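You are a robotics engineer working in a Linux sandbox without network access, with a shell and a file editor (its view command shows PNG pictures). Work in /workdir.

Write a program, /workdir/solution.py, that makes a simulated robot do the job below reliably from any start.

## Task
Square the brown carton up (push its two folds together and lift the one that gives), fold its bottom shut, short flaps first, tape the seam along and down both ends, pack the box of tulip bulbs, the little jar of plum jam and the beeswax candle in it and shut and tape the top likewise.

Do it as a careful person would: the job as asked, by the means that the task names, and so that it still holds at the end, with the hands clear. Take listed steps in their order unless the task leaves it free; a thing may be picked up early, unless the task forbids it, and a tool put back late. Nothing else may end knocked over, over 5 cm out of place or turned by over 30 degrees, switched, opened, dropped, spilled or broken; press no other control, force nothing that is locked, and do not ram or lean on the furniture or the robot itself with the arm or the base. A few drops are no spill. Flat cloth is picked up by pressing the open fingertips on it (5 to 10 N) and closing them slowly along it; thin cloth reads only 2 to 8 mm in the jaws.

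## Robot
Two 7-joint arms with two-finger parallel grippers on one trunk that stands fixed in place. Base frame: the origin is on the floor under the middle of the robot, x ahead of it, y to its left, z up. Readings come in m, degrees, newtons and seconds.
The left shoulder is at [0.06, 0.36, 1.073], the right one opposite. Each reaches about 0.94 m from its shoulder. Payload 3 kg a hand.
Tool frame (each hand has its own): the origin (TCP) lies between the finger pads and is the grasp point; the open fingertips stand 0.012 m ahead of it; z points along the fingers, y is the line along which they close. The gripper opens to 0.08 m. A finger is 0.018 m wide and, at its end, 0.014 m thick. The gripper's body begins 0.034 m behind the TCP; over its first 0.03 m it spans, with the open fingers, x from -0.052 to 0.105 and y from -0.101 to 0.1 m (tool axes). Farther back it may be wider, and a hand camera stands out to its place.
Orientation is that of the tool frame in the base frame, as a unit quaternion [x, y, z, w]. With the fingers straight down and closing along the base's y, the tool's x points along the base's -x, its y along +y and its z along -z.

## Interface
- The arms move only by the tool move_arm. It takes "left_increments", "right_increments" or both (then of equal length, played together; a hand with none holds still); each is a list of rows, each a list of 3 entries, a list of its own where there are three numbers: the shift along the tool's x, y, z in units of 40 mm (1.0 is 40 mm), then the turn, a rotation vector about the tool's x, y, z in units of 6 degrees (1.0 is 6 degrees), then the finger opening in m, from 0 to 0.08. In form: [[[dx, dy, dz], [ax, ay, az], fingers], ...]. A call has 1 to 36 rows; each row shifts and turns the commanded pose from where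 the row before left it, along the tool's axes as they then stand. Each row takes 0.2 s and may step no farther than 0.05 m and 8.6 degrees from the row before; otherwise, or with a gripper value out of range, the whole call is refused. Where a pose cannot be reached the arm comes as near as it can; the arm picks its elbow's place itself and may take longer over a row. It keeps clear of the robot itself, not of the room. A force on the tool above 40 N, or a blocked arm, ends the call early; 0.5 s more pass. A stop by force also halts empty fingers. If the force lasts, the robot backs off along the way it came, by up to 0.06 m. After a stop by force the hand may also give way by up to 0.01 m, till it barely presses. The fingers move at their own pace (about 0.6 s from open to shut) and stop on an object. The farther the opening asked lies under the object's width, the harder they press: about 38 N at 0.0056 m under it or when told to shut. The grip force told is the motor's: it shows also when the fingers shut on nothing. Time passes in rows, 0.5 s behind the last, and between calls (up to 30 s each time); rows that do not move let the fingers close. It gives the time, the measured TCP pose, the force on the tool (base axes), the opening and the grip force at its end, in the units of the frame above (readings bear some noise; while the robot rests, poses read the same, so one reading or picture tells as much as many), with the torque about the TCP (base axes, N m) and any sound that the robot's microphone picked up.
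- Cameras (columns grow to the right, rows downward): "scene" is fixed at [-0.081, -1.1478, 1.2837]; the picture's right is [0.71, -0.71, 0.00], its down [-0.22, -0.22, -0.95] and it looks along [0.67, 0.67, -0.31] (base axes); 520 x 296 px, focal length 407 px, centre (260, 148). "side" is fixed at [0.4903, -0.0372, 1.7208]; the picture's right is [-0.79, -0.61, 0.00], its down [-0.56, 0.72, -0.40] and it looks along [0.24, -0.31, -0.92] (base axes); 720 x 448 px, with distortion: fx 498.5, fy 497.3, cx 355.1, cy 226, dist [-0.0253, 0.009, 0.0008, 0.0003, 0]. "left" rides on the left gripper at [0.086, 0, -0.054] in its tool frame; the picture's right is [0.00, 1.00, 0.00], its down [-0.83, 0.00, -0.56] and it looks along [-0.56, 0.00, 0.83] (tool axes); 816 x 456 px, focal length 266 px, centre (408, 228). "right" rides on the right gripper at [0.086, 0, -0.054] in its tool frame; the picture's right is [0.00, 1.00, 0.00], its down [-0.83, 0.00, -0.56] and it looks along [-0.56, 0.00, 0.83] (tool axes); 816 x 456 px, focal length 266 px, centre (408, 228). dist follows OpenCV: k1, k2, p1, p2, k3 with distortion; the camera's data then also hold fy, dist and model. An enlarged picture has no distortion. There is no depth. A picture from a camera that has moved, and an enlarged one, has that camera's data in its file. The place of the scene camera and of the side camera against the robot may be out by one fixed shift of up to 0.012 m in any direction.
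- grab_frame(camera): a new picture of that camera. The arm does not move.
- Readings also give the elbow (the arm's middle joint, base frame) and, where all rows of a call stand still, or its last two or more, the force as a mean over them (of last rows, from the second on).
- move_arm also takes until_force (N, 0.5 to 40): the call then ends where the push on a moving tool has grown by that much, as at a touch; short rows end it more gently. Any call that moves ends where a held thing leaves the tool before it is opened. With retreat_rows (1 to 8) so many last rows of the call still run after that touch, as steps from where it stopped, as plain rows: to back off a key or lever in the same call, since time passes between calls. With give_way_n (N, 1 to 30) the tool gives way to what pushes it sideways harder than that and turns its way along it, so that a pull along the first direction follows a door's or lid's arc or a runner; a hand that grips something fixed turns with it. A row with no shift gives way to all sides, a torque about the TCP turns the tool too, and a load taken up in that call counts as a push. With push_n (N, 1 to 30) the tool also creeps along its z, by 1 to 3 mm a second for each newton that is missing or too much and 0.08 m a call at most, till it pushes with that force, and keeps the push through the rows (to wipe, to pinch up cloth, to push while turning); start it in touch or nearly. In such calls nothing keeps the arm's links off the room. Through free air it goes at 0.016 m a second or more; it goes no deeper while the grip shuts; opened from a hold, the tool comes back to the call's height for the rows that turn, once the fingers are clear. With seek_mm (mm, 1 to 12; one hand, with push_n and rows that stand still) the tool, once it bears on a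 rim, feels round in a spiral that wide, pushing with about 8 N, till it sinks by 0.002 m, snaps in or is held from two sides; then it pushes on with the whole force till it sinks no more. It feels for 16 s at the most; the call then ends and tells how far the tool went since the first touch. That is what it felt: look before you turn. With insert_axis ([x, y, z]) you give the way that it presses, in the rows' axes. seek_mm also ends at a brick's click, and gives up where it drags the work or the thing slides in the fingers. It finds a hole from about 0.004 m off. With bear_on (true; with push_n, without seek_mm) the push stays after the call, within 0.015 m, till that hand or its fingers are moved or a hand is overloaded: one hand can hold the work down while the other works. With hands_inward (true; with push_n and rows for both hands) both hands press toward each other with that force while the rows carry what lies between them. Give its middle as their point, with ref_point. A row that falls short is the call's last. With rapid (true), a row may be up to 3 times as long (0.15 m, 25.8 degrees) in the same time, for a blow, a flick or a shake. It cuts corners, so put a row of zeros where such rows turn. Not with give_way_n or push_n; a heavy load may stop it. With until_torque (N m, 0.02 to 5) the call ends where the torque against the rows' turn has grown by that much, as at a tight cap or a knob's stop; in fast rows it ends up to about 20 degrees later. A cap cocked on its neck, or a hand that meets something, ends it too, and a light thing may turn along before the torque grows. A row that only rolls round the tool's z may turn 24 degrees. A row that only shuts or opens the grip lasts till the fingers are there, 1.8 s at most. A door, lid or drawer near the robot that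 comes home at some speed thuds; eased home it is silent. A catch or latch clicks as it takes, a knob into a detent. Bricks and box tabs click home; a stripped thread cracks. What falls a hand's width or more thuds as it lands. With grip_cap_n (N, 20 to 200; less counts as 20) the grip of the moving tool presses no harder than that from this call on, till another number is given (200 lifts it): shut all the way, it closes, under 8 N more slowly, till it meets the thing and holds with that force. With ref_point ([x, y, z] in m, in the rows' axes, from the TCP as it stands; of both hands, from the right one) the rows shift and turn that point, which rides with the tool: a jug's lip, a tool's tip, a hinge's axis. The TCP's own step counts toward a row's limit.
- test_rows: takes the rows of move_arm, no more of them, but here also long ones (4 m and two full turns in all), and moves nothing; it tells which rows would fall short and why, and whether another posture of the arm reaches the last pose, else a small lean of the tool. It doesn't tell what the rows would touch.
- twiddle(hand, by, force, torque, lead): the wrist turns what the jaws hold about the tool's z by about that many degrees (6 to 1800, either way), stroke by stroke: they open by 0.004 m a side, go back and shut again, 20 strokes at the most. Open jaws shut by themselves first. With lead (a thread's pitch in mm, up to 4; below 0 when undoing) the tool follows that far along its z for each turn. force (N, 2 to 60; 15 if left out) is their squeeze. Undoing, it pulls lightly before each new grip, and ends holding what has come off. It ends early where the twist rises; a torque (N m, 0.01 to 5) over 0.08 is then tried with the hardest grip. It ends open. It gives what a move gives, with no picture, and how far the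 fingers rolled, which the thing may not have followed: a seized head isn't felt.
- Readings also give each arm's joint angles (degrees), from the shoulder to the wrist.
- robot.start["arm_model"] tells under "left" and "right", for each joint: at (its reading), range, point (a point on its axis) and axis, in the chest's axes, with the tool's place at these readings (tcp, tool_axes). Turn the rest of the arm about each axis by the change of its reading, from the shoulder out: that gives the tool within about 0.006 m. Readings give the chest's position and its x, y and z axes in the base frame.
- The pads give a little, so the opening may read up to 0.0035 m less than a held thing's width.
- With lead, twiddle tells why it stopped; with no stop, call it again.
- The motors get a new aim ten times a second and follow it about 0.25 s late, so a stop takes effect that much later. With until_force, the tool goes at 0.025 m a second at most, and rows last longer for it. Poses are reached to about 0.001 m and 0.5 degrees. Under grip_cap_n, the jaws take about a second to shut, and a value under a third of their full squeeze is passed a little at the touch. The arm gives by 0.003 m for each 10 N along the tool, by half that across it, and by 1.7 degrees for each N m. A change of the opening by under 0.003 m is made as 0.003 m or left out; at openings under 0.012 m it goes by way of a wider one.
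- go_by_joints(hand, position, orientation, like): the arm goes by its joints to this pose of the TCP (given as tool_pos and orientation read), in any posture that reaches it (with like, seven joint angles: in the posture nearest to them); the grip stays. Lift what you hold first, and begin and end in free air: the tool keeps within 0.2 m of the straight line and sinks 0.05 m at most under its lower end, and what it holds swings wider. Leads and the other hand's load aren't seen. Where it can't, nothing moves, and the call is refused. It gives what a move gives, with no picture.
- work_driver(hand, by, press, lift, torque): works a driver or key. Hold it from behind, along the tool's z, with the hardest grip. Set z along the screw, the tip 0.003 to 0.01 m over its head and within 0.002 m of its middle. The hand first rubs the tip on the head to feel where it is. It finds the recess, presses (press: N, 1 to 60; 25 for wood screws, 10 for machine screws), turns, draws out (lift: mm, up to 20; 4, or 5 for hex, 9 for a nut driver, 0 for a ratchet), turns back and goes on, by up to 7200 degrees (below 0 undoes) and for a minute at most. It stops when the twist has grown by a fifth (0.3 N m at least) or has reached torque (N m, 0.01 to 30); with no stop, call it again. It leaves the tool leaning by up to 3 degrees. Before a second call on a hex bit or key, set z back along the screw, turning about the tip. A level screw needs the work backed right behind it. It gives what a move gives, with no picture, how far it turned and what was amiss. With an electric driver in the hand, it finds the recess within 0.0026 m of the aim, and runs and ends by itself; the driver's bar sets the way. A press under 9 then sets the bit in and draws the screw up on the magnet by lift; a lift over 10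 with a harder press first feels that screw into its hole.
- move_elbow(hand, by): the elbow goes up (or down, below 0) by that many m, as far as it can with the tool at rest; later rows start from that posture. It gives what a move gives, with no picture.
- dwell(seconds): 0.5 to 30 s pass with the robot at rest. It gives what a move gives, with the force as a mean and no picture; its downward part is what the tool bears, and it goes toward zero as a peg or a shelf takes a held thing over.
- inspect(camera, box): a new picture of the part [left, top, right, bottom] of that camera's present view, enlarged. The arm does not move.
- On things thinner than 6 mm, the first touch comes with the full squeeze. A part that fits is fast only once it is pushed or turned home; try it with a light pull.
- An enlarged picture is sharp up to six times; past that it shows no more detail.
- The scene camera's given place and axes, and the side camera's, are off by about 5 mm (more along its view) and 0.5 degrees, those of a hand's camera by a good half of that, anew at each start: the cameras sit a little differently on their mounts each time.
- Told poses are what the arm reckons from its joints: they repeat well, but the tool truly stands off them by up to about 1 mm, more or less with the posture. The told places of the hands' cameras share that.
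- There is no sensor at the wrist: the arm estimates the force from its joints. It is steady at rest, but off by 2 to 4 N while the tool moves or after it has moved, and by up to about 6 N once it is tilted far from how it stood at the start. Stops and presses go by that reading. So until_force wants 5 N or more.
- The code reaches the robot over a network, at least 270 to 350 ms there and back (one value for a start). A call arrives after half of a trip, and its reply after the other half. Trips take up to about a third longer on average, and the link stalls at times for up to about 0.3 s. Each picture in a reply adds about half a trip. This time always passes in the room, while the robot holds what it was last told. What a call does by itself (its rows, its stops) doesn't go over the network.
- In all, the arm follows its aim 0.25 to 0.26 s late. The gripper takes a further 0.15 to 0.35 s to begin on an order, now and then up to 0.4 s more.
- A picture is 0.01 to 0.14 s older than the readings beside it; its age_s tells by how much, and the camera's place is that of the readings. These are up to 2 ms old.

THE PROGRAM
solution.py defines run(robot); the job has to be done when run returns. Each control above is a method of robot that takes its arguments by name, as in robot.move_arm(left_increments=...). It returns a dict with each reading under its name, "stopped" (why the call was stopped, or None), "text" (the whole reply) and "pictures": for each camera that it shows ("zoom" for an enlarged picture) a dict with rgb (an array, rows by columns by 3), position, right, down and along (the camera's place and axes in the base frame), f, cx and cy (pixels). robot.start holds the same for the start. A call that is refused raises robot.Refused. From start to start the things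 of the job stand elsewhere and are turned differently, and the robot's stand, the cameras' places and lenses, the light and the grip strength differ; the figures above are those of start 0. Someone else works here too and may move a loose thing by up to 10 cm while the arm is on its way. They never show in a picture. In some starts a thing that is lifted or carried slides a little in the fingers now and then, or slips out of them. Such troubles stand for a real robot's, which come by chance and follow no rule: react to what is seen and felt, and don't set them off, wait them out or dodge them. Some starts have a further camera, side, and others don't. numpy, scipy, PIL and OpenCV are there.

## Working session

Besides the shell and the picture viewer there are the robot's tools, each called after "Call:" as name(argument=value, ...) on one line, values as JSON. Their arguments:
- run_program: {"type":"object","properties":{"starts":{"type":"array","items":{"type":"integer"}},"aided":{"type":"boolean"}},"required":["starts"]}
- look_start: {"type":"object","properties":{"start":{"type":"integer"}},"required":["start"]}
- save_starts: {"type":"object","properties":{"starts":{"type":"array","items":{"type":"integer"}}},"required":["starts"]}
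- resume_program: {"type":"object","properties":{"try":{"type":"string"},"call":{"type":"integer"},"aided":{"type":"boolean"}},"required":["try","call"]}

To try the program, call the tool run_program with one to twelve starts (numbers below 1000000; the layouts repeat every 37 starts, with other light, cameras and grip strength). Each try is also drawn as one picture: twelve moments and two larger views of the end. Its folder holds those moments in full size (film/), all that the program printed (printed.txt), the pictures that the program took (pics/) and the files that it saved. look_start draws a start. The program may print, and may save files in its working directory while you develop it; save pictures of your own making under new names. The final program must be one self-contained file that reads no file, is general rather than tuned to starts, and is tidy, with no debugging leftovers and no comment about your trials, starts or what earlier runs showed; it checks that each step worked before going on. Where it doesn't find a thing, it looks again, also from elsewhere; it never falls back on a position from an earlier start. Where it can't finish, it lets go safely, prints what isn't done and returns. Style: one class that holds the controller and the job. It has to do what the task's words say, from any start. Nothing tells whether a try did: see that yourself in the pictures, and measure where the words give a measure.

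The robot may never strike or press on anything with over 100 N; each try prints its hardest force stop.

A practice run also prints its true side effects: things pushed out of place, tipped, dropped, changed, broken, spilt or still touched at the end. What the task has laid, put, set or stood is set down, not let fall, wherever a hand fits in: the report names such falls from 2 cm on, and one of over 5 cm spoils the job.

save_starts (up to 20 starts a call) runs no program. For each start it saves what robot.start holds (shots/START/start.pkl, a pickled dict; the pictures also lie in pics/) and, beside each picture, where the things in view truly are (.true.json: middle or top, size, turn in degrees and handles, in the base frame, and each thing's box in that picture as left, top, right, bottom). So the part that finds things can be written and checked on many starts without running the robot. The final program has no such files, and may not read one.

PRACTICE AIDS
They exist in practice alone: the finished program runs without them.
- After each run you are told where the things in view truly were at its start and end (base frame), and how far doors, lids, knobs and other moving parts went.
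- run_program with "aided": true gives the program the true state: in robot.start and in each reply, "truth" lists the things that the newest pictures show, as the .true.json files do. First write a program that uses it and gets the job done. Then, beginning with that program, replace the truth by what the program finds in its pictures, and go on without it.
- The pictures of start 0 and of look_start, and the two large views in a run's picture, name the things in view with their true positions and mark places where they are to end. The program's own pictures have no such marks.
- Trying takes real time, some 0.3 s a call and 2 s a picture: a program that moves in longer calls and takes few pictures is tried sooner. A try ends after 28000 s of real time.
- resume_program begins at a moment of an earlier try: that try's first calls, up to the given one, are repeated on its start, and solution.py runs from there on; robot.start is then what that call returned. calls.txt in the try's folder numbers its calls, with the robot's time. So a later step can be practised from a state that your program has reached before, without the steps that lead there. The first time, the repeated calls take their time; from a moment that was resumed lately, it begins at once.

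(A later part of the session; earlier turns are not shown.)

```bash
cd /workdir && sed -n 125,200p src/a_sight.py; cat src/c_vision.py
```

```text
def slide(views, figure, values, reach, twists, count, step):
    """The few places round that of `values` where the figure fits best."""
    offsets = np.arange(-(reach // step), reach // step + 1) * step
    shifts = np.array([(x, y, 0) for x in offsets for y in offsets if np.hypot(x, y) <= reach])
    turned = [np.r_[values[:2], values[2] + twist, values[3:]] for twist in twists]
    scores = [sum(support(view, view.coarse, outline(view, figure, trial, 6 * step) + shifts[:, None, None])[0] for view in views) for trial in turned]
    places = np.vstack([trial[:3] + shifts for trial in turned])
    return [np.r_[place, values[3:]] for place in peaks(places, np.ravel(scores), count, 2.5 * step)]


def nearest_edges(view, pixels, reach):
    """For pieces given by their ends' pixels: their normals, and the place and weight of the edges beside them."""
    run = pixels[:, 1] - pixels[:, 0]
    normals = run[:, ::-1] * [1, -1] / (np.linalg.norm(run, axis=1, keepdims=True) + 1e-6)
    offsets = np.arange(-reach, reach + 0.1, 0.25)
    probes = (pixels.mean(1)[:, None] + offsets[:, None] * normals[:, None]).astype(np.float32)
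    dx, dy = [cv2.remap(slope, probes, None, cv2.INTER_LINEAR) for slope in view.slopes]
    power = ((dx * normals[:, None, :1] + dy * normals[:, None, 1:]) ** 2).sum(2)
    crest = (power >= np.roll(power, 1, 1)) & (power > np.roll(power, -1, 1)) & (np.abs(offsets) < reach)
    weights = crest * power / (power + 2 * FAINT ** 2) * np.exp(-(offsets / reach) ** 2)
    return normals, probes[np.arange(len(probes)), weights.argmax(1)], weights.max(1)


def snap(views, figure, values, leeway, reaches=(7, 4, 2.5, 2)):
    """Draws the figure onto the edges next to it; each value may stray by about its leeway."""
    start = values
    for reach in reaches:
        marks = []
        for view in views:
            lines, boxes = figure(values, view.eye)
            pieces = seen_pieces(view.eye, lines, boxes)
            if len(pieces[0]):
                marks.append((view, pieces, *nearest_edges(view, project(view, cut(lines, pieces)), reach)))

        def misfit(trial):
            return np.concatenate([(trial - start) / leeway] + [
                weights * ((project(view, cut(figure(trial, view.eye)[0], pieces).mean(1)) - targets) * normals).sum(1)
                for view, pieces, normals, targets, weights in marks])

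        values = least_squares(misfit, values, loss="cauchy", f_scale=reach / 3, x_scale=leeway, max_nfev=3).x
        values = np.where(np.abs(values - start) < 5 * leeway, values, start)
    return values


def carton_boxes(values, rim):
    """The upper flaps, the walls and the lower flaps. Values: x, y, yaw, wall angle and, standing, flap angles."""
    (a, n), swing, centre = axes(values[2]), np.radians(values[3]), np.r_[values[:2], TABLE]
    if rim is None:
        across, axis, folds = a * np.cos(swing) + UP * np.sin(swing), n, np.zeros((4, 1))
        centre += UP * CARD + (across - a) * SHORT_WALL / 2
    else:
        across, axis, folds = heading(values[2] + values[3]), UP, np.radians(values[4:])[:, None]
        centre += UP * (rim - WALL_HEIGHT / 2)
    spans = np.array([a * (HALF_A - CARD / 2), across * (HALF_N - CARD / 2)])
    offsets, widths = np.vstack([spans, -spans]), spans[[1, 0, 1, 0]]
    along = widths / np.linalg.norm(widths, axis=1, keepdims=True)
    out = offsets - along * (offsets * along).sum(1, keepdims=True)
    out /= np.linalg.norm(out, axis=1, keepdims=True)
    middles, heights = centre + offsets + out * CARD / 2, np.outer(WALL_HEIGHT / 2 - np.tile([SHORT_DROP, 0], 2), axis)
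    upper, lower = [[middles + heights * end + way * FLAP / 2, widths - along * SLOT, way * FLAP / 2, face * CARD / 2] for end, way, face in (
        (1, axis * np.cos(folds) - out * np.sin(folds), out * np.cos(folds) + axis * np.sin(folds)), (-1, np.tile(-axis, (4, 1)), out))]
    boxes = np.hstack([upper, [middles, widths, heights, out * CARD / 2], lower]).swapaxes(0, 1)
    return boxes[:8] if rim == RIM_UPRIGHT else boxes


def thing_parts(name, roll, values, floor=0.0):
    """Each part of a loose thing as a box, with whether it is round."""
    nose, height = GUN_RESTS[roll] if name == GUN else (0, shape_of(name, roll)[3] / 2)
    rotation = turn(UP, values[2]) @ turn(heading(-90), nose) @ (np.diag([1, -1, 1]) if roll == 180 else turn(heading(0), roll))
    middle = np.r_[values[:2], TABLE + floor + height]
    return [(np.vstack([middle + rotation @ (x, y, (low + high - SHAPES[name][3]) / 2), (rotation * (size[0], size[-1], (high - low) / 2)).T]),
             len(size) == 1) for x, y, low, high, *size in PARTS[name] + [PLATE] * (roll == 180)]


def thing_figure(name, roll, floor, hiding):
    def figure(values, eye):

    # ---------------------------------------------------------------- looking

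    def look(self, hand, fingers=False):
        """A view from the hand's camera, without its fingers and what they hold unless these are asked for."""
        position, rotation = self.pose(hand)
        hidden = [] if fingers else [finger_hull(side, self.gap(hand)) for side in (-1, 1)]
        if hand == "right" and self.held:
            hidden.append(np.array(list(itertools.product((-0.04, 0.04), (-0.027, 0.027), (-0.01, 0.05)))))
        return make_view(self.robot.grab_frame(camera=hand)["pictures"][hand], position + rotation @ self.mount[hand],
                         [position + points @ rotation.T for points in hidden])

    def calibrate(self, hand):
        """Finds how the camera sits on the hand from where it sees the open fingers' pads."""
        view, (position, rotation) = self.look(hand, fingers=True), self.pose(hand)
        pads = position + np.vstack([np.stack([way[:-1], way[1:]], axis=1) for way in (PAD, PAD * [1, -1, 1])]) @ rotation.T

        def figure(shift, eye):
            return pads + shift, np.zeros((0, 4, 3))

        shifts = np.mgrid[-12:13, -12:13, -16:17].reshape(3, -1).T / 1000 @ view.axes.T
        scores = support(view, view.fine, outline(view, figure, np.zeros(3)) + shifts[:, None, None])[0]
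        shift = snap([view], figure, shifts[scores.argmax()], np.full(3, 0.003), (3, 2, 2))
        found, length = rating([view], figure, shift)
        if found > 0.35 * length:
            self.mount[hand] = self.mount[hand] - shift @ rotation

    def shape(self, name):
        return shape_of(name, self.rolls[name])

    def fit_thing(self, name, views, feet, floor=0.0, hiding=()):
        """Looks for a loose thing near these feet, and where it was last seen. Returns (x, y, yaw, roll) or None."""
        fits = []
        for roll in GUN_RESTS if name == GUN else (0, 90):
            figure = thing_figure(name, roll, floor, hiding)
            yaws = range(0, 360, 12) if name == GUN else [0]
            twists = range(-15, 16, 3) if name == GUN else range(-90, 90, 6) if roll or name == TULIPS else [0]
            boxes = [box for box, _ in thing_parts(name, roll, np.zeros(3), floor)[:2]]
            places = patches(views, TINTS[name], boxes, feet, yaws, 2 + 2 * (name != GUN and len(feet) > 1000))
            places += circles(views, boxes[-1], feet, 2) if len(twists) == 1 else []
            guesses = [slide(views, figure, place, 0.027, twists, 1, 0.003)[0] for place in places]
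            if name in self.things and roll == self.rolls[name]:
                guesses.append(np.r_[self.things[name][0][:2], self.things[name][1]])
            for values in guesses:
                values = snap(views, figure, values, np.array([0.003, 0.003, 3]))
                found, length = rating(views, figure, values)
                edges = found / (length + 60)
                tint = tint_share(views, TINTS[name], filling([box for box, _ in thing_parts(name, roll, values, floor)[:2]]))
                if edges > 0.28 and tint > 0.1 and np.linalg.norm(feet[:, :2] - values[:2], axis=1).min() < 0.015:
                    fits.append((edges + 0.3 * tint - 0.05 * (roll != self.rolls[name]), (*values, roll), edges, tint))
        self.fits = fits
        return max(fits)[1] if fits else None

    def note_thing(self, name, fit):
        """Takes over a fit, with the yaw that is nearest to the known one. Returns how much that changed."""
        foot, yaw, roll = np.r_[fit[:2], TABLE], fit[2], fit[3]
        known_foot, known_yaw = self.things.get(name, (foot, yaw))
        twist = wrap(yaw - known_yaw, 360 if name == GUN else 180) * (roll > 0 or name in (GUN, TULIPS))
        change = np.linalg.norm(foot - known_foot) + abs(twist) / 1000 + (roll != self.rolls[name])
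        self.things[name], self.rolls[name] = (foot, known_yaw + twist), roll
        return change

    def free_table(self, *missing):
        """The places on the table where the missing things could stand."""
        return TABLE_TOP[self.clearance(TABLE_TOP, *missing) > 0.005]

    def fit_near(self, name):
        feet = self.free_table(name)
        return self.fit_thing(name, [self.look("right")], feet[np.linalg.norm(feet - self.things[name][0], axis=1) < 0.13])

    def find_thing(self, name):
        """Looks at a thing from the right hand. Returns how far it is from where it was expected."""
        fit = self.fit_near(name)
        if fit is None:
            raise RuntimeError(f"the {name} is not where it was seen")
        return self.note_thing(name, fit)

    def still_there(self, name):
        fit = self.fit_near(name)
        return fit is not None and np.linalg.norm(self.things[name][0][:2] - fit[:2]) < 0.015

    def carton_figure(self, values, eye):
        boxes = carton_boxes(values, self.rim)
        return box_lines(boxes), boxes

    def carton_values(self):
        return np.r_[self.middle[:2], self.yaw, self.wall, [self.flaps[flap] for flap in FLAPS if self.rim]]

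    def fit_carton(self, views, guesses, bent):
        """Fits the carton, the first guess being the likeliest; if it was `bent`, all its angles are tried. Returns whether it is there."""
        def refined(values):
            if bent and self.rim is None:
                values = scan(views, self.carton_figure, values, 3, np.arange(2, 110, 3))
            for flap in range(4 if bent and self.rim else 0):
                values = scan(views, self.carton_figure, values, 4 + flap, np.arange(-126, 91, 4), slice(12 * flap, 12 * flap + 12))
            return snap(views, self.carton_figure, values, np.array([0.003, 0.003, 2, 2, 8, 8, 8, 8])[:len(values)])

        fits = [refined(guess) for guess in guesses]
        found, length = np.transpose([rating(views, self.carton_figure, values) for values in fits])
        best = np.argmax(found - CHANCE * length + 0.02 * length[0] * (np.arange(len(fits)) == 0))
        self.fits = best, fits, found / (length + 1), length
        if found[best] < 0.2 * length[best] + 100:
            return False
        values = fits[best]
        self.middle, self.yaw, self.wall = np.r_[values[:2], TABLE], values[2], values[3]
        self.flaps = dict(zip(FLAPS, values[4:]))
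        return True

    def find_carton(self, hands, bent=False):
        """Looks at the carton from these hands. Returns how far it is from where it was expected."""
        self.views, known = [self.look(hand) for hand in hands], self.carton_values()
        if not self.fit_carton(self.views, [known] + slide(self.views, self.carton_figure, known, 0.11, range(-27, 28, 3), 2, 0.008), bent):
            raise RuntimeError("the carton is not where it was seen")
        return np.linalg.norm(self.middle[:2] - known[:2])

    def find_lying(self, views):
        """Searches the whole table for the carton that does not stand yet."""
        flat = np.vstack([UP * (TABLE + CARD), np.diag([(LONG_WALL + SHORT_WALL) / 2, WALL_HEIGHT / 2 + FLAP, CARD])])
        places = patches(views, CARD_TINT, [flat], TABLE_TOP[::3], range(-180, 0, 12), 2)
        guesses = [np.r_[x, y, yaw + twist, 2] for x, y, yaw in places for twist in (0, 180)]
        guesses = guesses if self.middle is None else [self.carton_values()] + guesses
        return self.fit_carton(views, [slide(views, self.carton_figure, guess, 0.06, range(-18, 19, 3), 1, 0.006)[0] for guess in guesses], True)

    def find_all(self, views, missing):
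        """Returns those of the missing things that these views do not show."""
        for name in list(missing):
            if name == CARTON:
                found = self.find_lying(views)
            else:
                found = self.fit_thing(name, views, self.free_table(*missing))
                if found:
                    self.note_thing(name, found)
            missing = [other for other in missing if other != name or not found]
        return missing

    def survey(self):
        """Looks the table over, from further places as long as something is missing."""
        missing = [name for name in (GUN, TULIPS, CANDLE, JAR) if name not in self.packed] + [CARTON] * (self.rim is None)
        self.rise(0.3)
        for x, left_y, right_y, pitch in ((0.55, -0.03, -0.52, 0), (0.70, -0.08, -0.42, -20), (0.62, 0.10, -0.64, 12)):
            self.travel(*[(np.array([x, y, TABLE + 0.33]), leaning(heading(0), pitch, heading(180)), OPEN) for y in (left_y, right_y)])
            if self.middle is None:
                for hand in HANDS:
                    self.calibrate(hand)
            missing = self.find_all([self.look(hand) for hand in HANDS], missing)
            if not missing:
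                break
        if missing == [self.grasp[0]] and self.in_carton(missing[0]):
            self.stow(missing.pop())
        if missing:
            raise RuntimeError("could not find the " + " and the ".join(missing))
        self.travel(left=self.rest_pose("left"))

    def in_carton(self, name):
        """Whether a good that slipped from the fingers lies in the open carton."""
        if self.rim != RIM_UPRIGHT or name == GUN:
            return False
        self.view_carton()
        feet = TABLE_TOP[block_distance(TABLE_TOP, self.middle, self.yaw, (HALF_A - 0.02, HALF_N - 0.02, 0, 1)) < 0]
        return self.fit_thing(name, self.views, feet, FLOOR, carton_boxes(self.carton_values(), self.rim)) is not None

    def tape_shares(self, views):
        """How well the tape's two edges show on each half of the seam and down each end."""
        top, shares = self.middle + UP * (self.rim + CARD), []
        boxes = carton_boxes(self.carton_values(), self.rim)[4:8]
        for out in (self.a, -self.a):
            corner = top + out * (HALF_A + CARD)
            for way in ([top, top + out * (HALF_A - 0.005)], [corner - UP * 0.012, corner - UP * 0.036]):
                lines = np.array([np.add(way, self.n * side * TAPE / 2) for side in (1, -1)])
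                shifts = np.outer(np.arange(-0.018, 0.0181, 0.0005), self.n)[:, None, None]
                found, length = sum(support(view, view.fine, cut(lines, seen_pieces(view.eye, lines, boxes)) + shifts) for view in views)
                shares.append((found / (length + 1)).max())
        return shares
```

```bash
cd /workdir && sed -n 1,380p src/d_job.py
```

```text
    # ---------------------------------------------------------------- loose things

    def clearance(self, points, *skipped):
        """How far each point lies from the standing carton and from the loose things that are not skipped."""
        blocks = [(*place, self.shape(name)) for name, place in self.things.items() if name not in skipped]
        blocks += [(self.middle, self.yaw, (HALF_A, HALF_N, 0, self.rim + 0.05))] if self.rim else []
        return np.min([np.ones(points.shape[:-1])] + [block_distance(points, *block) for block in blocks], axis=0)

    def grasp_pose(self, name, foot, yaw, pitch=0, depth=0.0, gap=OPEN):
        """The hand on a thing, its camera toward `yaw` and raised by `pitch` degrees."""
        if name == GUN:
            return foot + turn(UP, yaw) @ GUN_GRIP, leaning(-heading(yaw), GUN_PITCH, -heading(yaw)), min(gap, 0.06)
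        return by_tip(foot + UP * (self.shape(name)[3] - depth), leaning(-heading(yaw), pitch, heading(yaw)), gap)

    def ease(self, name, pose):
        """How hard the pose is for the right hand: strain of the arm and lack of room."""
        room = self.clearance(pose[0] + hand_underside(pose[2]) @ pose[1].T, name).min()
        strain = self.posture("right", shifted(pose, UP * 0.15), [pose], forearm=(0,))[0]
        return strain + 150 * max(0.0, 0.012 - room) + 1000 * max(0.0, -room)

    def best_grasp(self, name, foot, yaw, pitches, depth):
        """How hard the easiest grasp of a thing is, with its twist against the thing and its pitch."""
        twists = [0] if name == GUN else [0, 180] if name == TULIPS or self.rolls[name] else range(0, 360, 30)
        return min((self.ease(name, self.grasp_pose(name, foot, yaw + twist, pitch, depth)) + 0.5 * (pitch != pitches[0]), twist, pitch)
                   for twist in twists for pitch in pitches)

    def reach_for(self, name, pose):
        """Brings the right hand down to pose(foot, yaw) of a thing, looking on the way. Returns whether it got there."""
        def over(height):
            return shifted(pose(*self.things[name]), UP * height)

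        high, low = (0.16, 0.05) if name == GUN else (0.12, 0.04)
        self.travel(right=[over(high), over(0)])
        if self.find_thing(name) < 0.02:
            self.hover(right=over(low))
            if self.still_there(name) and not self.move(right=over(0), step=0.005, until_force=7):
                return True
        self.rise(0.18, ["right"])
        return False

    def pick(self, name, pitches=(0,), depth=0.0):
        """Takes a thing with the right hand, at the first of the pitches if it can, and lifts it."""
        def pose(foot, yaw):
            return shifted(self.grasp_pose(name, foot, yaw + twist, pitch, depth), -heading(yaw) * 0.008 * (name == GUN))

        for _ in range(6):
            hardness, twist, pitch = self.best_grasp(name, *self.things[name], pitches, depth)
            if name == GUN and (self.rolls[GUN] or hardness > TOO_HARD):
                self.recover_gun()
            elif self.reach_for(name, pose):
                if name == GUN:         # a finger is slid up to the roll, which then braces the grip
                    self.grip("right", HANDLE + 0.003)
                    self.move(right=shifted(self.aim["right"], heading(self.things[GUN][1]) * 0.014), step=0.003, settle=1)
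                self.grip("right", 0.0, grip_cap_n=200 if name == GUN else 20)
                if -0.007 < self.gap("right") - (HANDLE if name == GUN else 2 * self.shape(name)[1]) < 0.003:
                    self.held, self.grasp = name, (name, pitch, depth)
                    self.homes.setdefault(name, self.things[name])
                    self.move(right=shifted(self.aim["right"], UP * 0.085), step=0.02, slack=0.03)
                    return
                self.grip("right", 0.06 if name == GUN else OPEN)
                self.rise(0.18, ["right"])
        raise RuntimeError("could not take hold of the " + name)

    def set_down(self, pose):
        """Lowers what the right hand holds till it stands, and lets it go."""
        self.hover(right=shifted(pose, UP * 0.03), step=0.025)
        self.move(right=shifted(pose, -UP * 0.003), step=0.004, until_force=6)
        self.held = None
        if self.gap("right") < 0.01:
            raise RuntimeError("the fingers have lost their hold")
        self.grip("right", min(OPEN, self.gap("right") + 0.014))

    def stand_down(self, name, foot, yaw, pitch=0, depth=0.0):
        """Carries the held thing to a place on the table."""
        pose = self.grasp_pose(name, foot, yaw, pitch, depth, 0.0)
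        self.travel(right=[shifted(pose, UP * 0.085), pose], pace=0.7)
        self.set_down(pose)
        self.things[name] = foot, yaw
        self.rise(0.18, ["right"])
        self.find_thing(name)

    def free_spot(self, name, pitch, depth):
        """A place for a good outside the work area and off the flat carton's way there, from which it can be packed."""
        half_a, half_n = self.shape(name)[:2]
        ring = [(x * half_a, y * half_n, 0) for x, y in itertools.product((-1, 0, 1), repeat=2)]
        feet = np.array([(x, y, TABLE) for x in np.arange(0.54, 0.80, 0.01) for y in np.arange(WORK_EDGE - 0.22, WORK_EDGE, 0.01)])
        options = []
        for yaw in range(0, 360, 45):
            rims = feet[:, None] + ring @ turn(UP, yaw).T
            room = np.min([self.clearance(rims, name).min(1), WORK_EDGE + 0.02 - rims[..., 1].max(1), rims[..., 0].min(1) - 0.52]
                          + [block_distance(rims, self.middle + (FLAT_PLACE - self.middle) * part, self.yaw, (0.17, 0.119, 0, 0.01)).min(1)
                             for part in np.linspace(0, 1, 5) if self.rim is None], axis=0)
            room = np.minimum(room, 0.035) - 0.04 * np.abs(feet[:, 0] - 0.68)
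            for index in np.argsort(-room)[:20:4]:
                poses = (self.grasp_pose(name, feet[index], yaw, pitch, depth, 2 * half_n + 0.014),
                         self.grasp_pose(name, feet[index], yaw, *PACKING[name][4:]))
                options.append((sum(self.ease(name, pose) for pose in poses) - 100 * room[index], feet[index], yaw))
        return min(options, key=lambda option: option[0])[1:]

    def put_aside(self, name):
        self.pick(name, (8, 28, -8), 0.02)
        self.stand_down(name, *self.free_spot(*self.grasp), *self.grasp[1:])

    def make_room(self):
        """Stands the goods aside that are where the carton is to be made up."""
        for name in (TULIPS, CANDLE, JAR):
            if self.things[name][0][1] + self.shape(name)[1] > WORK_EDGE + 0.005:
                self.put_aside(name)

    # ---------------------------------------------------------------- a fallen gun

    def recover_gun(self):
        """Lays the gun on its plate again, or drags it into the open where the hand cannot get at it."""
        roll = self.rolls[GUN]
        grasps = [partial(self.on_end, twist) for twist in (0, 180)] if roll == 180 else [
            partial(self.astride_roll, twist, lean) for twist in (0, 180) for lean in (0, -15, 15)]
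        hardness, grasp = min(((self.ease(GUN, grasp(*self.things[GUN])), grasp) for grasp in grasps), key=lambda option: option[0])
        if roll == 0 or hardness > TOO_HARD:
            self.drag_gun()
        elif self.reach_for(GUN, grasp):
            (self.flip_gun if roll == 180 else self.tip_gun)(grasp)
        self.survey()

    def hub(self, foot, yaw):
        return thing_parts(GUN, self.rolls[GUN], np.r_[foot[:2], yaw])[2][0][0]

    def astride_roll(self, twist, lean, foot, yaw):
        return by_tip(self.hub(foot, yaw) + UP * 0.026, leaning(heading(yaw), lean, heading(yaw + twist)), OPEN)

    @staticmethod
    def on_end(twist, foot, yaw):
        return foot + turn(UP, yaw) @ GUN_END, frame(-UP, heading(yaw + twist)), 0.05

    def drag_gun(self):
        """Presses the fingertips on the gun's roll and draws it to the free spot beside the carton."""
        def over_roll(toward, lean, camera, foot, yaw):
            height = (0.0536 if self.rolls[GUN] % 180 else 0.028) + 0.009 * np.sin(np.radians(lean)) + 0.008
            return by_tip(self.hub(foot, yaw) + UP * height, leaning(heading(toward), lean, heading(toward + camera)), 0.015)

        def way(toward, lean, camera):
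            foot, yaw = self.things[GUN]
            twist, away = np.clip(wrap(-yaw, 180), -70, 70), TURN_PLACE + (0.03, -0.01, 0) - foot
            reach = min(1.0, 0.1 / np.linalg.norm(away)) if foot[1] < WORK_EDGE else 1.0
            return [over_roll(toward + twist * part, lean * (1 - part), camera, foot + away * part, yaw + twist * part)
                    for part in np.linspace(0, reach, 7)]

        choice = min(itertools.product((180, 225, 135), (15, 35), (0, 180)), key=lambda choice: sum(self.ease(GUN, pose) for pose in way(*choice)[::3]))
        if self.reach_for(GUN, partial(over_roll, *choice)):
            poses = way(*choice)
            self.move(right=shifted(poses[0], -UP * 0.02), step=0.003, until_force=7)
            sunk = self.aim["right"][0] - poses[0][0] - UP * 0.003
            self.move(right=[shifted(pose, sunk) for pose in poses], step=0.01, spin=4)

    def tip_gun(self, grasp):
        """Carries the gun that stands on its edge to the free spot and leans it over, so that it settles on its plate."""
        def leant(yaw):
            way = heading(yaw + self.rolls[GUN])
            edge, tilt = TURN_PLACE - way * 0.045, turn(np.cross(UP, way), 36)
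            position, rotation, _ = grasp(edge - way * 0.025, yaw)
            return edge + tilt @ (position - edge), tilt @ rotation, 0.0

        yaw = min((0, 180), key=lambda yaw: self.ease(GUN, leant(yaw)))
        self.grip("right", 0.0, grip_cap_n=40)
        self.move(right=shifted(self.aim["right"], UP * 0.1), step=0.02, slack=0.05)
        self.travel(right=[shifted(leant(yaw), UP * 0.11), leant(yaw)], pace=0.6)
        self.set_down(leant(yaw))
        self.move(right=(self.aim["right"][0] + heading(yaw + self.rolls[GUN]) * 0.04 + UP * 0.02, self.aim["right"][1], OPEN), step=0.005)

    def flip_gun(self, grasp):
        """Lifts the gun that lies face down by its handle's end till it hangs, and lays it down the other way round."""
        def laying(angle):
            tilt = np.radians(angle)
            point = TURN_PLACE + GUN_END * (1, -1, 1.2) + GUN_LENGTH * np.array([1.15 * (1 - np.sin(tilt)), 0, np.cos(tilt)])
            return point, leaning(heading(180), np.interp(angle, [50, 85], [30, 0]), -heading(grasp.args[0])), 0.0

        self.grip("right", 0.0, grip_cap_n=20)
        self.move(right=shifted(self.aim["right"], UP * (GUN_LENGTH + 0.04)), step=0.015, slack=0.05)
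        self.travel(right=[shifted(laying(10), UP * 0.04), laying(90)], pace=0.5)
        self.move(right=[laying(angle) for angle in spaced(10, 90)], step=0.012, spin=4)
        self.grip("right", 0.05)

    # ---------------------------------------------------------------- squaring up

    @property
    def a(self):
        return heading(self.yaw)

    @property
    def n(self):
        return heading(self.yaw + 90)

    def approach(self, ways):
        """Travels over the carton and looks, till it is where the hands expect it. ways() gives their poses."""
        for _ in range(4):
            left, right = ways()
            self.travel(left, right)
            if self.find_carton(list(by_hand(left, right))) < 0.02:
                return
        raise RuntimeError("the carton is not where it was seen")

    def lay_flat(self):
        """Slides the flat carton to its place under the fingertips: with one hand till both reach it."""
        def hands(part, height):
            away, twist = FLAT_PLACE - self.middle, np.clip(wrap(FLAT_YAW - self.yaw), -50, 50)
            tip = self.middle + away * part + UP * (0.0095 + height)
            if not both:
                return None, by_tip(tip, leaning(heading(180), 8, heading(180)), OPEN)
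            reach = 0.12 / max(1.0, 1.2 * abs(heading(-90 - twist / 2) @ self.n))
            out = heading(90 + twist * (part - 0.5))
            return [by_tip(tip + out * reach * side, frame(-UP, out * side), 0.03) for side in (1, -1)]

        for _ in range(6):
            distance = np.linalg.norm(FLAT_PLACE - self.middle)
            if distance < 0.02 and abs(wrap(FLAT_YAW - self.yaw)) < 4:
                return
            both = distance < 0.05
            self.approach(lambda: together(hands(0, 0.14), hands(1, 0)))
            self.hover(*hands(0, 0.01))
            self.move(*hands(0, -0.005), step=0.004, settle=1)
            self.move(*together(*[hands(part, -0.005) for part in np.linspace(0, 1, 6)[1:]]), step=0.01, spin=3, settle=1)
            self.move(*together(hands(1, 0.03), hands(1, 0.12)), slack=0.05)
            self.rise(0.24, ["right"])
            self.middle, self.yaw = FLAT_PLACE, self.yaw + both * np.clip(wrap(FLAT_YAW - self.yaw), -50, 50)
            self.find_carton(["right"])
        raise RuntimeError("the flat carton would not slide to its place")

    def push_folds(self, extra):
        """Pushes the two folds together and lifts the one that gives; the left hand stays at its fold."""
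        def finger(fold, out, lean, height):
            tilt = np.radians(lean)
            return by_tip(fold + out * 0.009 * np.cos(tilt) + UP * (0.009 * abs(np.sin(tilt)) + height), leaning(out, lean, out), 0.0)

        def hands(angle, squeeze, height=0.0):
            a, swing = self.a, np.radians(angle)
            near = self.middle - a * (LONG_WALL + SHORT_WALL) / 2
            far = near + a * LONG_WALL + SHORT_WALL * (a * np.cos(swing) + UP * np.sin(swing))
            return (finger(near + a * squeeze, -a, np.interp(angle, [35, 75], [4, 30]), height + 0.0007),
                    finger(far - a * squeeze, a, np.interp(angle, [20, 45], [8, -8]), height - np.interp(angle, [25, 55], [0, 0.004])))

        start = self.wall if self.wall > 8 else 2
        self.approach(lambda: together(hands(start, -0.018, 0.12), hands(85, 0)))
        self.hover(*hands(start, -0.018, 0.012))
        self.move(*together(hands(start, -0.018), hands(start, 0.006)), step=0.004, settle=1)
        if start < 15:
            self.move(*together(*[hands(angle, squeeze + extra) for angle, squeeze in ((6, 0.009), (10, 0.012), (15, 0.012))]),
                      step=0.003, settle=1)
        self.move(*together(*[hands(angle, np.interp(angle, [20, 30, 45, 75, 85], [0.010, 0.005, 0.0025, 0.0025, 0]))
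                              for angle in spaced(max(start, 20), 85, 5)]), step=0.01, spin=3, settle=1)
        self.move(right=[hands(angle, 0.002 - 0.0005 * (85 - angle))[1] for angle in spaced(80, 40)], step=0.015)
        self.wall = max(start, 34)

    def corner_pose(self, angle, press):
        """The right fingertips astride the raised fold of the opened carton; they open with it."""
        a, gap, swing = self.a, np.interp(angle, [30, 70], [0.013, 0.024]), np.radians(angle)
        rotation = leaning(a, 90 - np.interp(angle, [60, 90, 120, 170], [35, 48, 62, 85]), -self.n)
        fold = self.middle + a * (LONG_WALL - SHORT_WALL) / 2 + UP * 0.0035 + SHORT_WALL * (a * np.cos(swing) + UP * np.sin(swing))
        inward = -a * np.cos(swing / 2) - UP * np.sin(swing / 2)
        depth = gap / 2 / np.tan(swing / 2) - 0.0035 / np.sin(swing / 2)
        return by_tip(fold + inward * (depth + press), rotation, gap)

    def bend_square(self):
        """Bends the walls well past square, so that they spring back to square."""
        self.rise(0.2, ["right"])
        self.travel(right=[shifted(self.corner_pose(60, -0.10), UP * 0.04)] + [self.corner_pose(x, 0) for x in (45, 90, 135)])
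        self.find_carton(["right"], bent=True)
        if self.wall < 22:
            raise RuntimeError("the flat carton did not open")
        self.move(right=(*self.corner_pose(self.wall, -0.035)[:2], 0.026), step=0.03)
        self.move(right=(*self.corner_pose(self.wall, 0.0)[:2], 0.026), step=0.008)
        self.grip("right", self.corner_pose(self.wall, 0.0)[2])
        self.move(right=self.corner_pose(self.wall, 0.008), step=0.004)
        self.move(right=[self.corner_pose(angle, 0.008) for angle in spaced(self.wall + 3, 75, 5)], step=0.01, spin=3)
        angles, backing = spaced(78, 108, 5), self.aim["left"]
        self.move([shifted(backing, -self.a * 0.0013 * (angle - 76)) for angle in angles],
                  [shifted(self.corner_pose(angle, 0.006), -UP * 0.002) for angle in angles], step=0.01, spin=3)
        self.move(left=[shifted(self.aim["left"], UP * up - self.a * back) for up, back in ((0.01, 0.03), (0.25, 0.04))], slack=0.05)
        angle = 125
        self.move(right=[self.corner_pose(x, 0.006) for x in spaced(110, angle, 5)], step=0.01, spin=3, settle=2)
        while angle < 140 and np.linalg.norm(self.force("right")) < 15:
            angle += 4
            self.move(right=self.corner_pose(angle, 0.006), step=0.005, settle=2)
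        self.move(right=[self.corner_pose(x, 0.003 - 0.0006 * max(0, 110 - x)) for x in spaced(angle, 70)], step=0.015, spin=3)
        self.move(right=shifted(self.corner_pose(75, -0.11), UP * 0.05))
        self.wall = 87
        self.find_carton(HANDS, bent=True)

    def square_up(self):
        for extra in (0.0, 0.003, 0.005):
            if self.wall < 15:
                self.lay_flat()
            self.push_folds(extra)
            self.bend_square()
            if abs(self.wall - 90) < 15:
                return
        raise RuntimeError("the carton does not stay square")

    # ---------------------------------------------------------------- moving the carton

    @staticmethod
    def clamp_pose(point, inward, toward, tilt, gap):
        """Fingertips flat on a wall at `point`, the fingers tilted `toward` a direction along it."""
        tilt = np.radians(tilt)
        rotation = frame(inward * np.cos(tilt) + toward * np.sin(tilt), -toward)
        return by_tip(point - inward * 0.009 * abs(np.sin(tilt)), rotation, gap)

    def carry(self, clamp, lift, squeeze, count=19):
        """Takes the carton between both hands along clamp(side, part, squeeze), part from 0 to 1."""
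        def hands(part, press, height=0.0):
            return [shifted(clamp(side, part, press), UP * height) for side in (-1, 1)]

        parts = np.linspace(0, 1, count)
        self.travel(*together(hands(0, -0.05, 0.14), *[hands(part, 0, lift(part)) for part in parts[::3]]))
        self.hover(*together(hands(0, -0.04), hands(0, -0.012)))
        self.move(*hands(0, squeeze), step=0.004, settle=2)
        self.check_clamp()
        self.move(*hands(0, squeeze, lift(0)), step=0.01)
        self.move(*together(*[hands(part, squeeze, lift(part)) for part in parts[1:]]), step=0.02, spin=5, settle=1)
        self.check_clamp()
        self.move(*hands(1, squeeze, -0.001), step=0.004, settle=1)
        self.move(*hands(1, -0.03), step=0.01)
        self.move(*hands(1, -0.06, 0.2), slack=0.05)

    def clamping(self):
        between = unit(self.pose("left")[0] - self.pose("right")[0])
        return (self.force("left") - self.force("right")) @ between / 2 > 3

    def check_clamp(self):
        if not self.clamping():
            raise RuntimeError("the carton is not between the hands")

    def stand_bottom_up(self):
        """Tips the squared tube onto its top flaps."""
        def clamp(side, part, squeeze):
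            swing = np.radians(self.wall)
            start = self.middle + self.a * SHORT_WALL / 2 * (np.cos(swing) - 1) + UP * (0.003 + SHORT_WALL / 2 * np.sin(swing))
            a = heading(self.yaw + (STAND_YAW - self.yaw) * part)
            tipped = turn(a, -90 * part)
            point = start + (WORK_PLACE + UP * 0.118 - start) * part + tipped @ (UP + a / np.tan(swing)) * 0.02
            return self.clamp_pose(point + side * a * (HALF_A + CARD / 2 - squeeze), -side * a, tipped @ turn(a, 40) @ -UP, 10, 0.035)

        if self.rim is None:
            self.carry(clamp, lambda part: np.interp(part, [0, 1 / 3, 2 / 3, 1], [0.03, 0.06, 0.05, 0.02]), 0.004)
            self.stands(STAND_YAW, RIM_BOTTOM_UP)

    def turn_over(self):
        """Turns the carton end over end onto its taped bottom."""
        def clamp(side, part, squeeze):
            start, n = self.middle + UP * 0.108, heading(self.yaw + (TAPE_YAW - self.yaw) * part + 90)
            point = start + (WORK_PLACE + UP * 0.063 - start) * part - side * n * (HALF_N + CARD / 2 - squeeze)
            return self.clamp_pose(point, side * n, turn(n, 180 * part) @ UP, np.interp(part, [0, 1 / 3, 2 / 3, 1], [-14, -6, 6, 14]), 0.05)

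        if self.rim == RIM_BOTTOM_UP:
            self.carry(clamp, lambda part: np.interp(part, np.arange(7) / 6, [0.022, 0.075, 0.087, 0.085, 0.082, 0.07, 0.022]), 0.005)
            self.stands(TAPE_YAW, RIM_UPRIGHT)

    def stands(self, yaw, rim):
        """Looks at the carton that was just set down with its upper flaps standing."""
        self.middle, self.yaw, self.rim, self.wall = WORK_PLACE, yaw, rim, 90
        self.flaps = dict.fromkeys(FLAPS, 0.0)
        self.view_carton()

    def view_carton(self, bent=True):
        """Looks at the standing carton with both hands, from the two sides that they reach best."""
        out = self.n if self.yaw > -50 else -self.a
        self.rise(self.rim + 0.11)
        self.travel(*[(self.middle + out * 0.13 * side + UP * (self.rim + 0.17), frame(-UP, out * side), OPEN) for side in (1, -1)])
        self.find_carton(HANDS, bent)

    def check_flaps(self, flaps, least, most=135):
        """Looks whether these flaps have stayed between these angles."""
        self.view_carton()
        if not all(least < self.flaps[flap] < most for flap in flaps):
            raise RuntimeError("a flap did not stay where it was bent")

    def in_place(self, leeway=1):
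        return np.linalg.norm(WORK_PLACE - self.middle) < 0.011 * leeway and abs(TAPE_YAW - self.yaw) < 3.5 * leeway

    def put_straight(self):
        """Lifts the carton back to the taping place where the work has pushed it away."""
```

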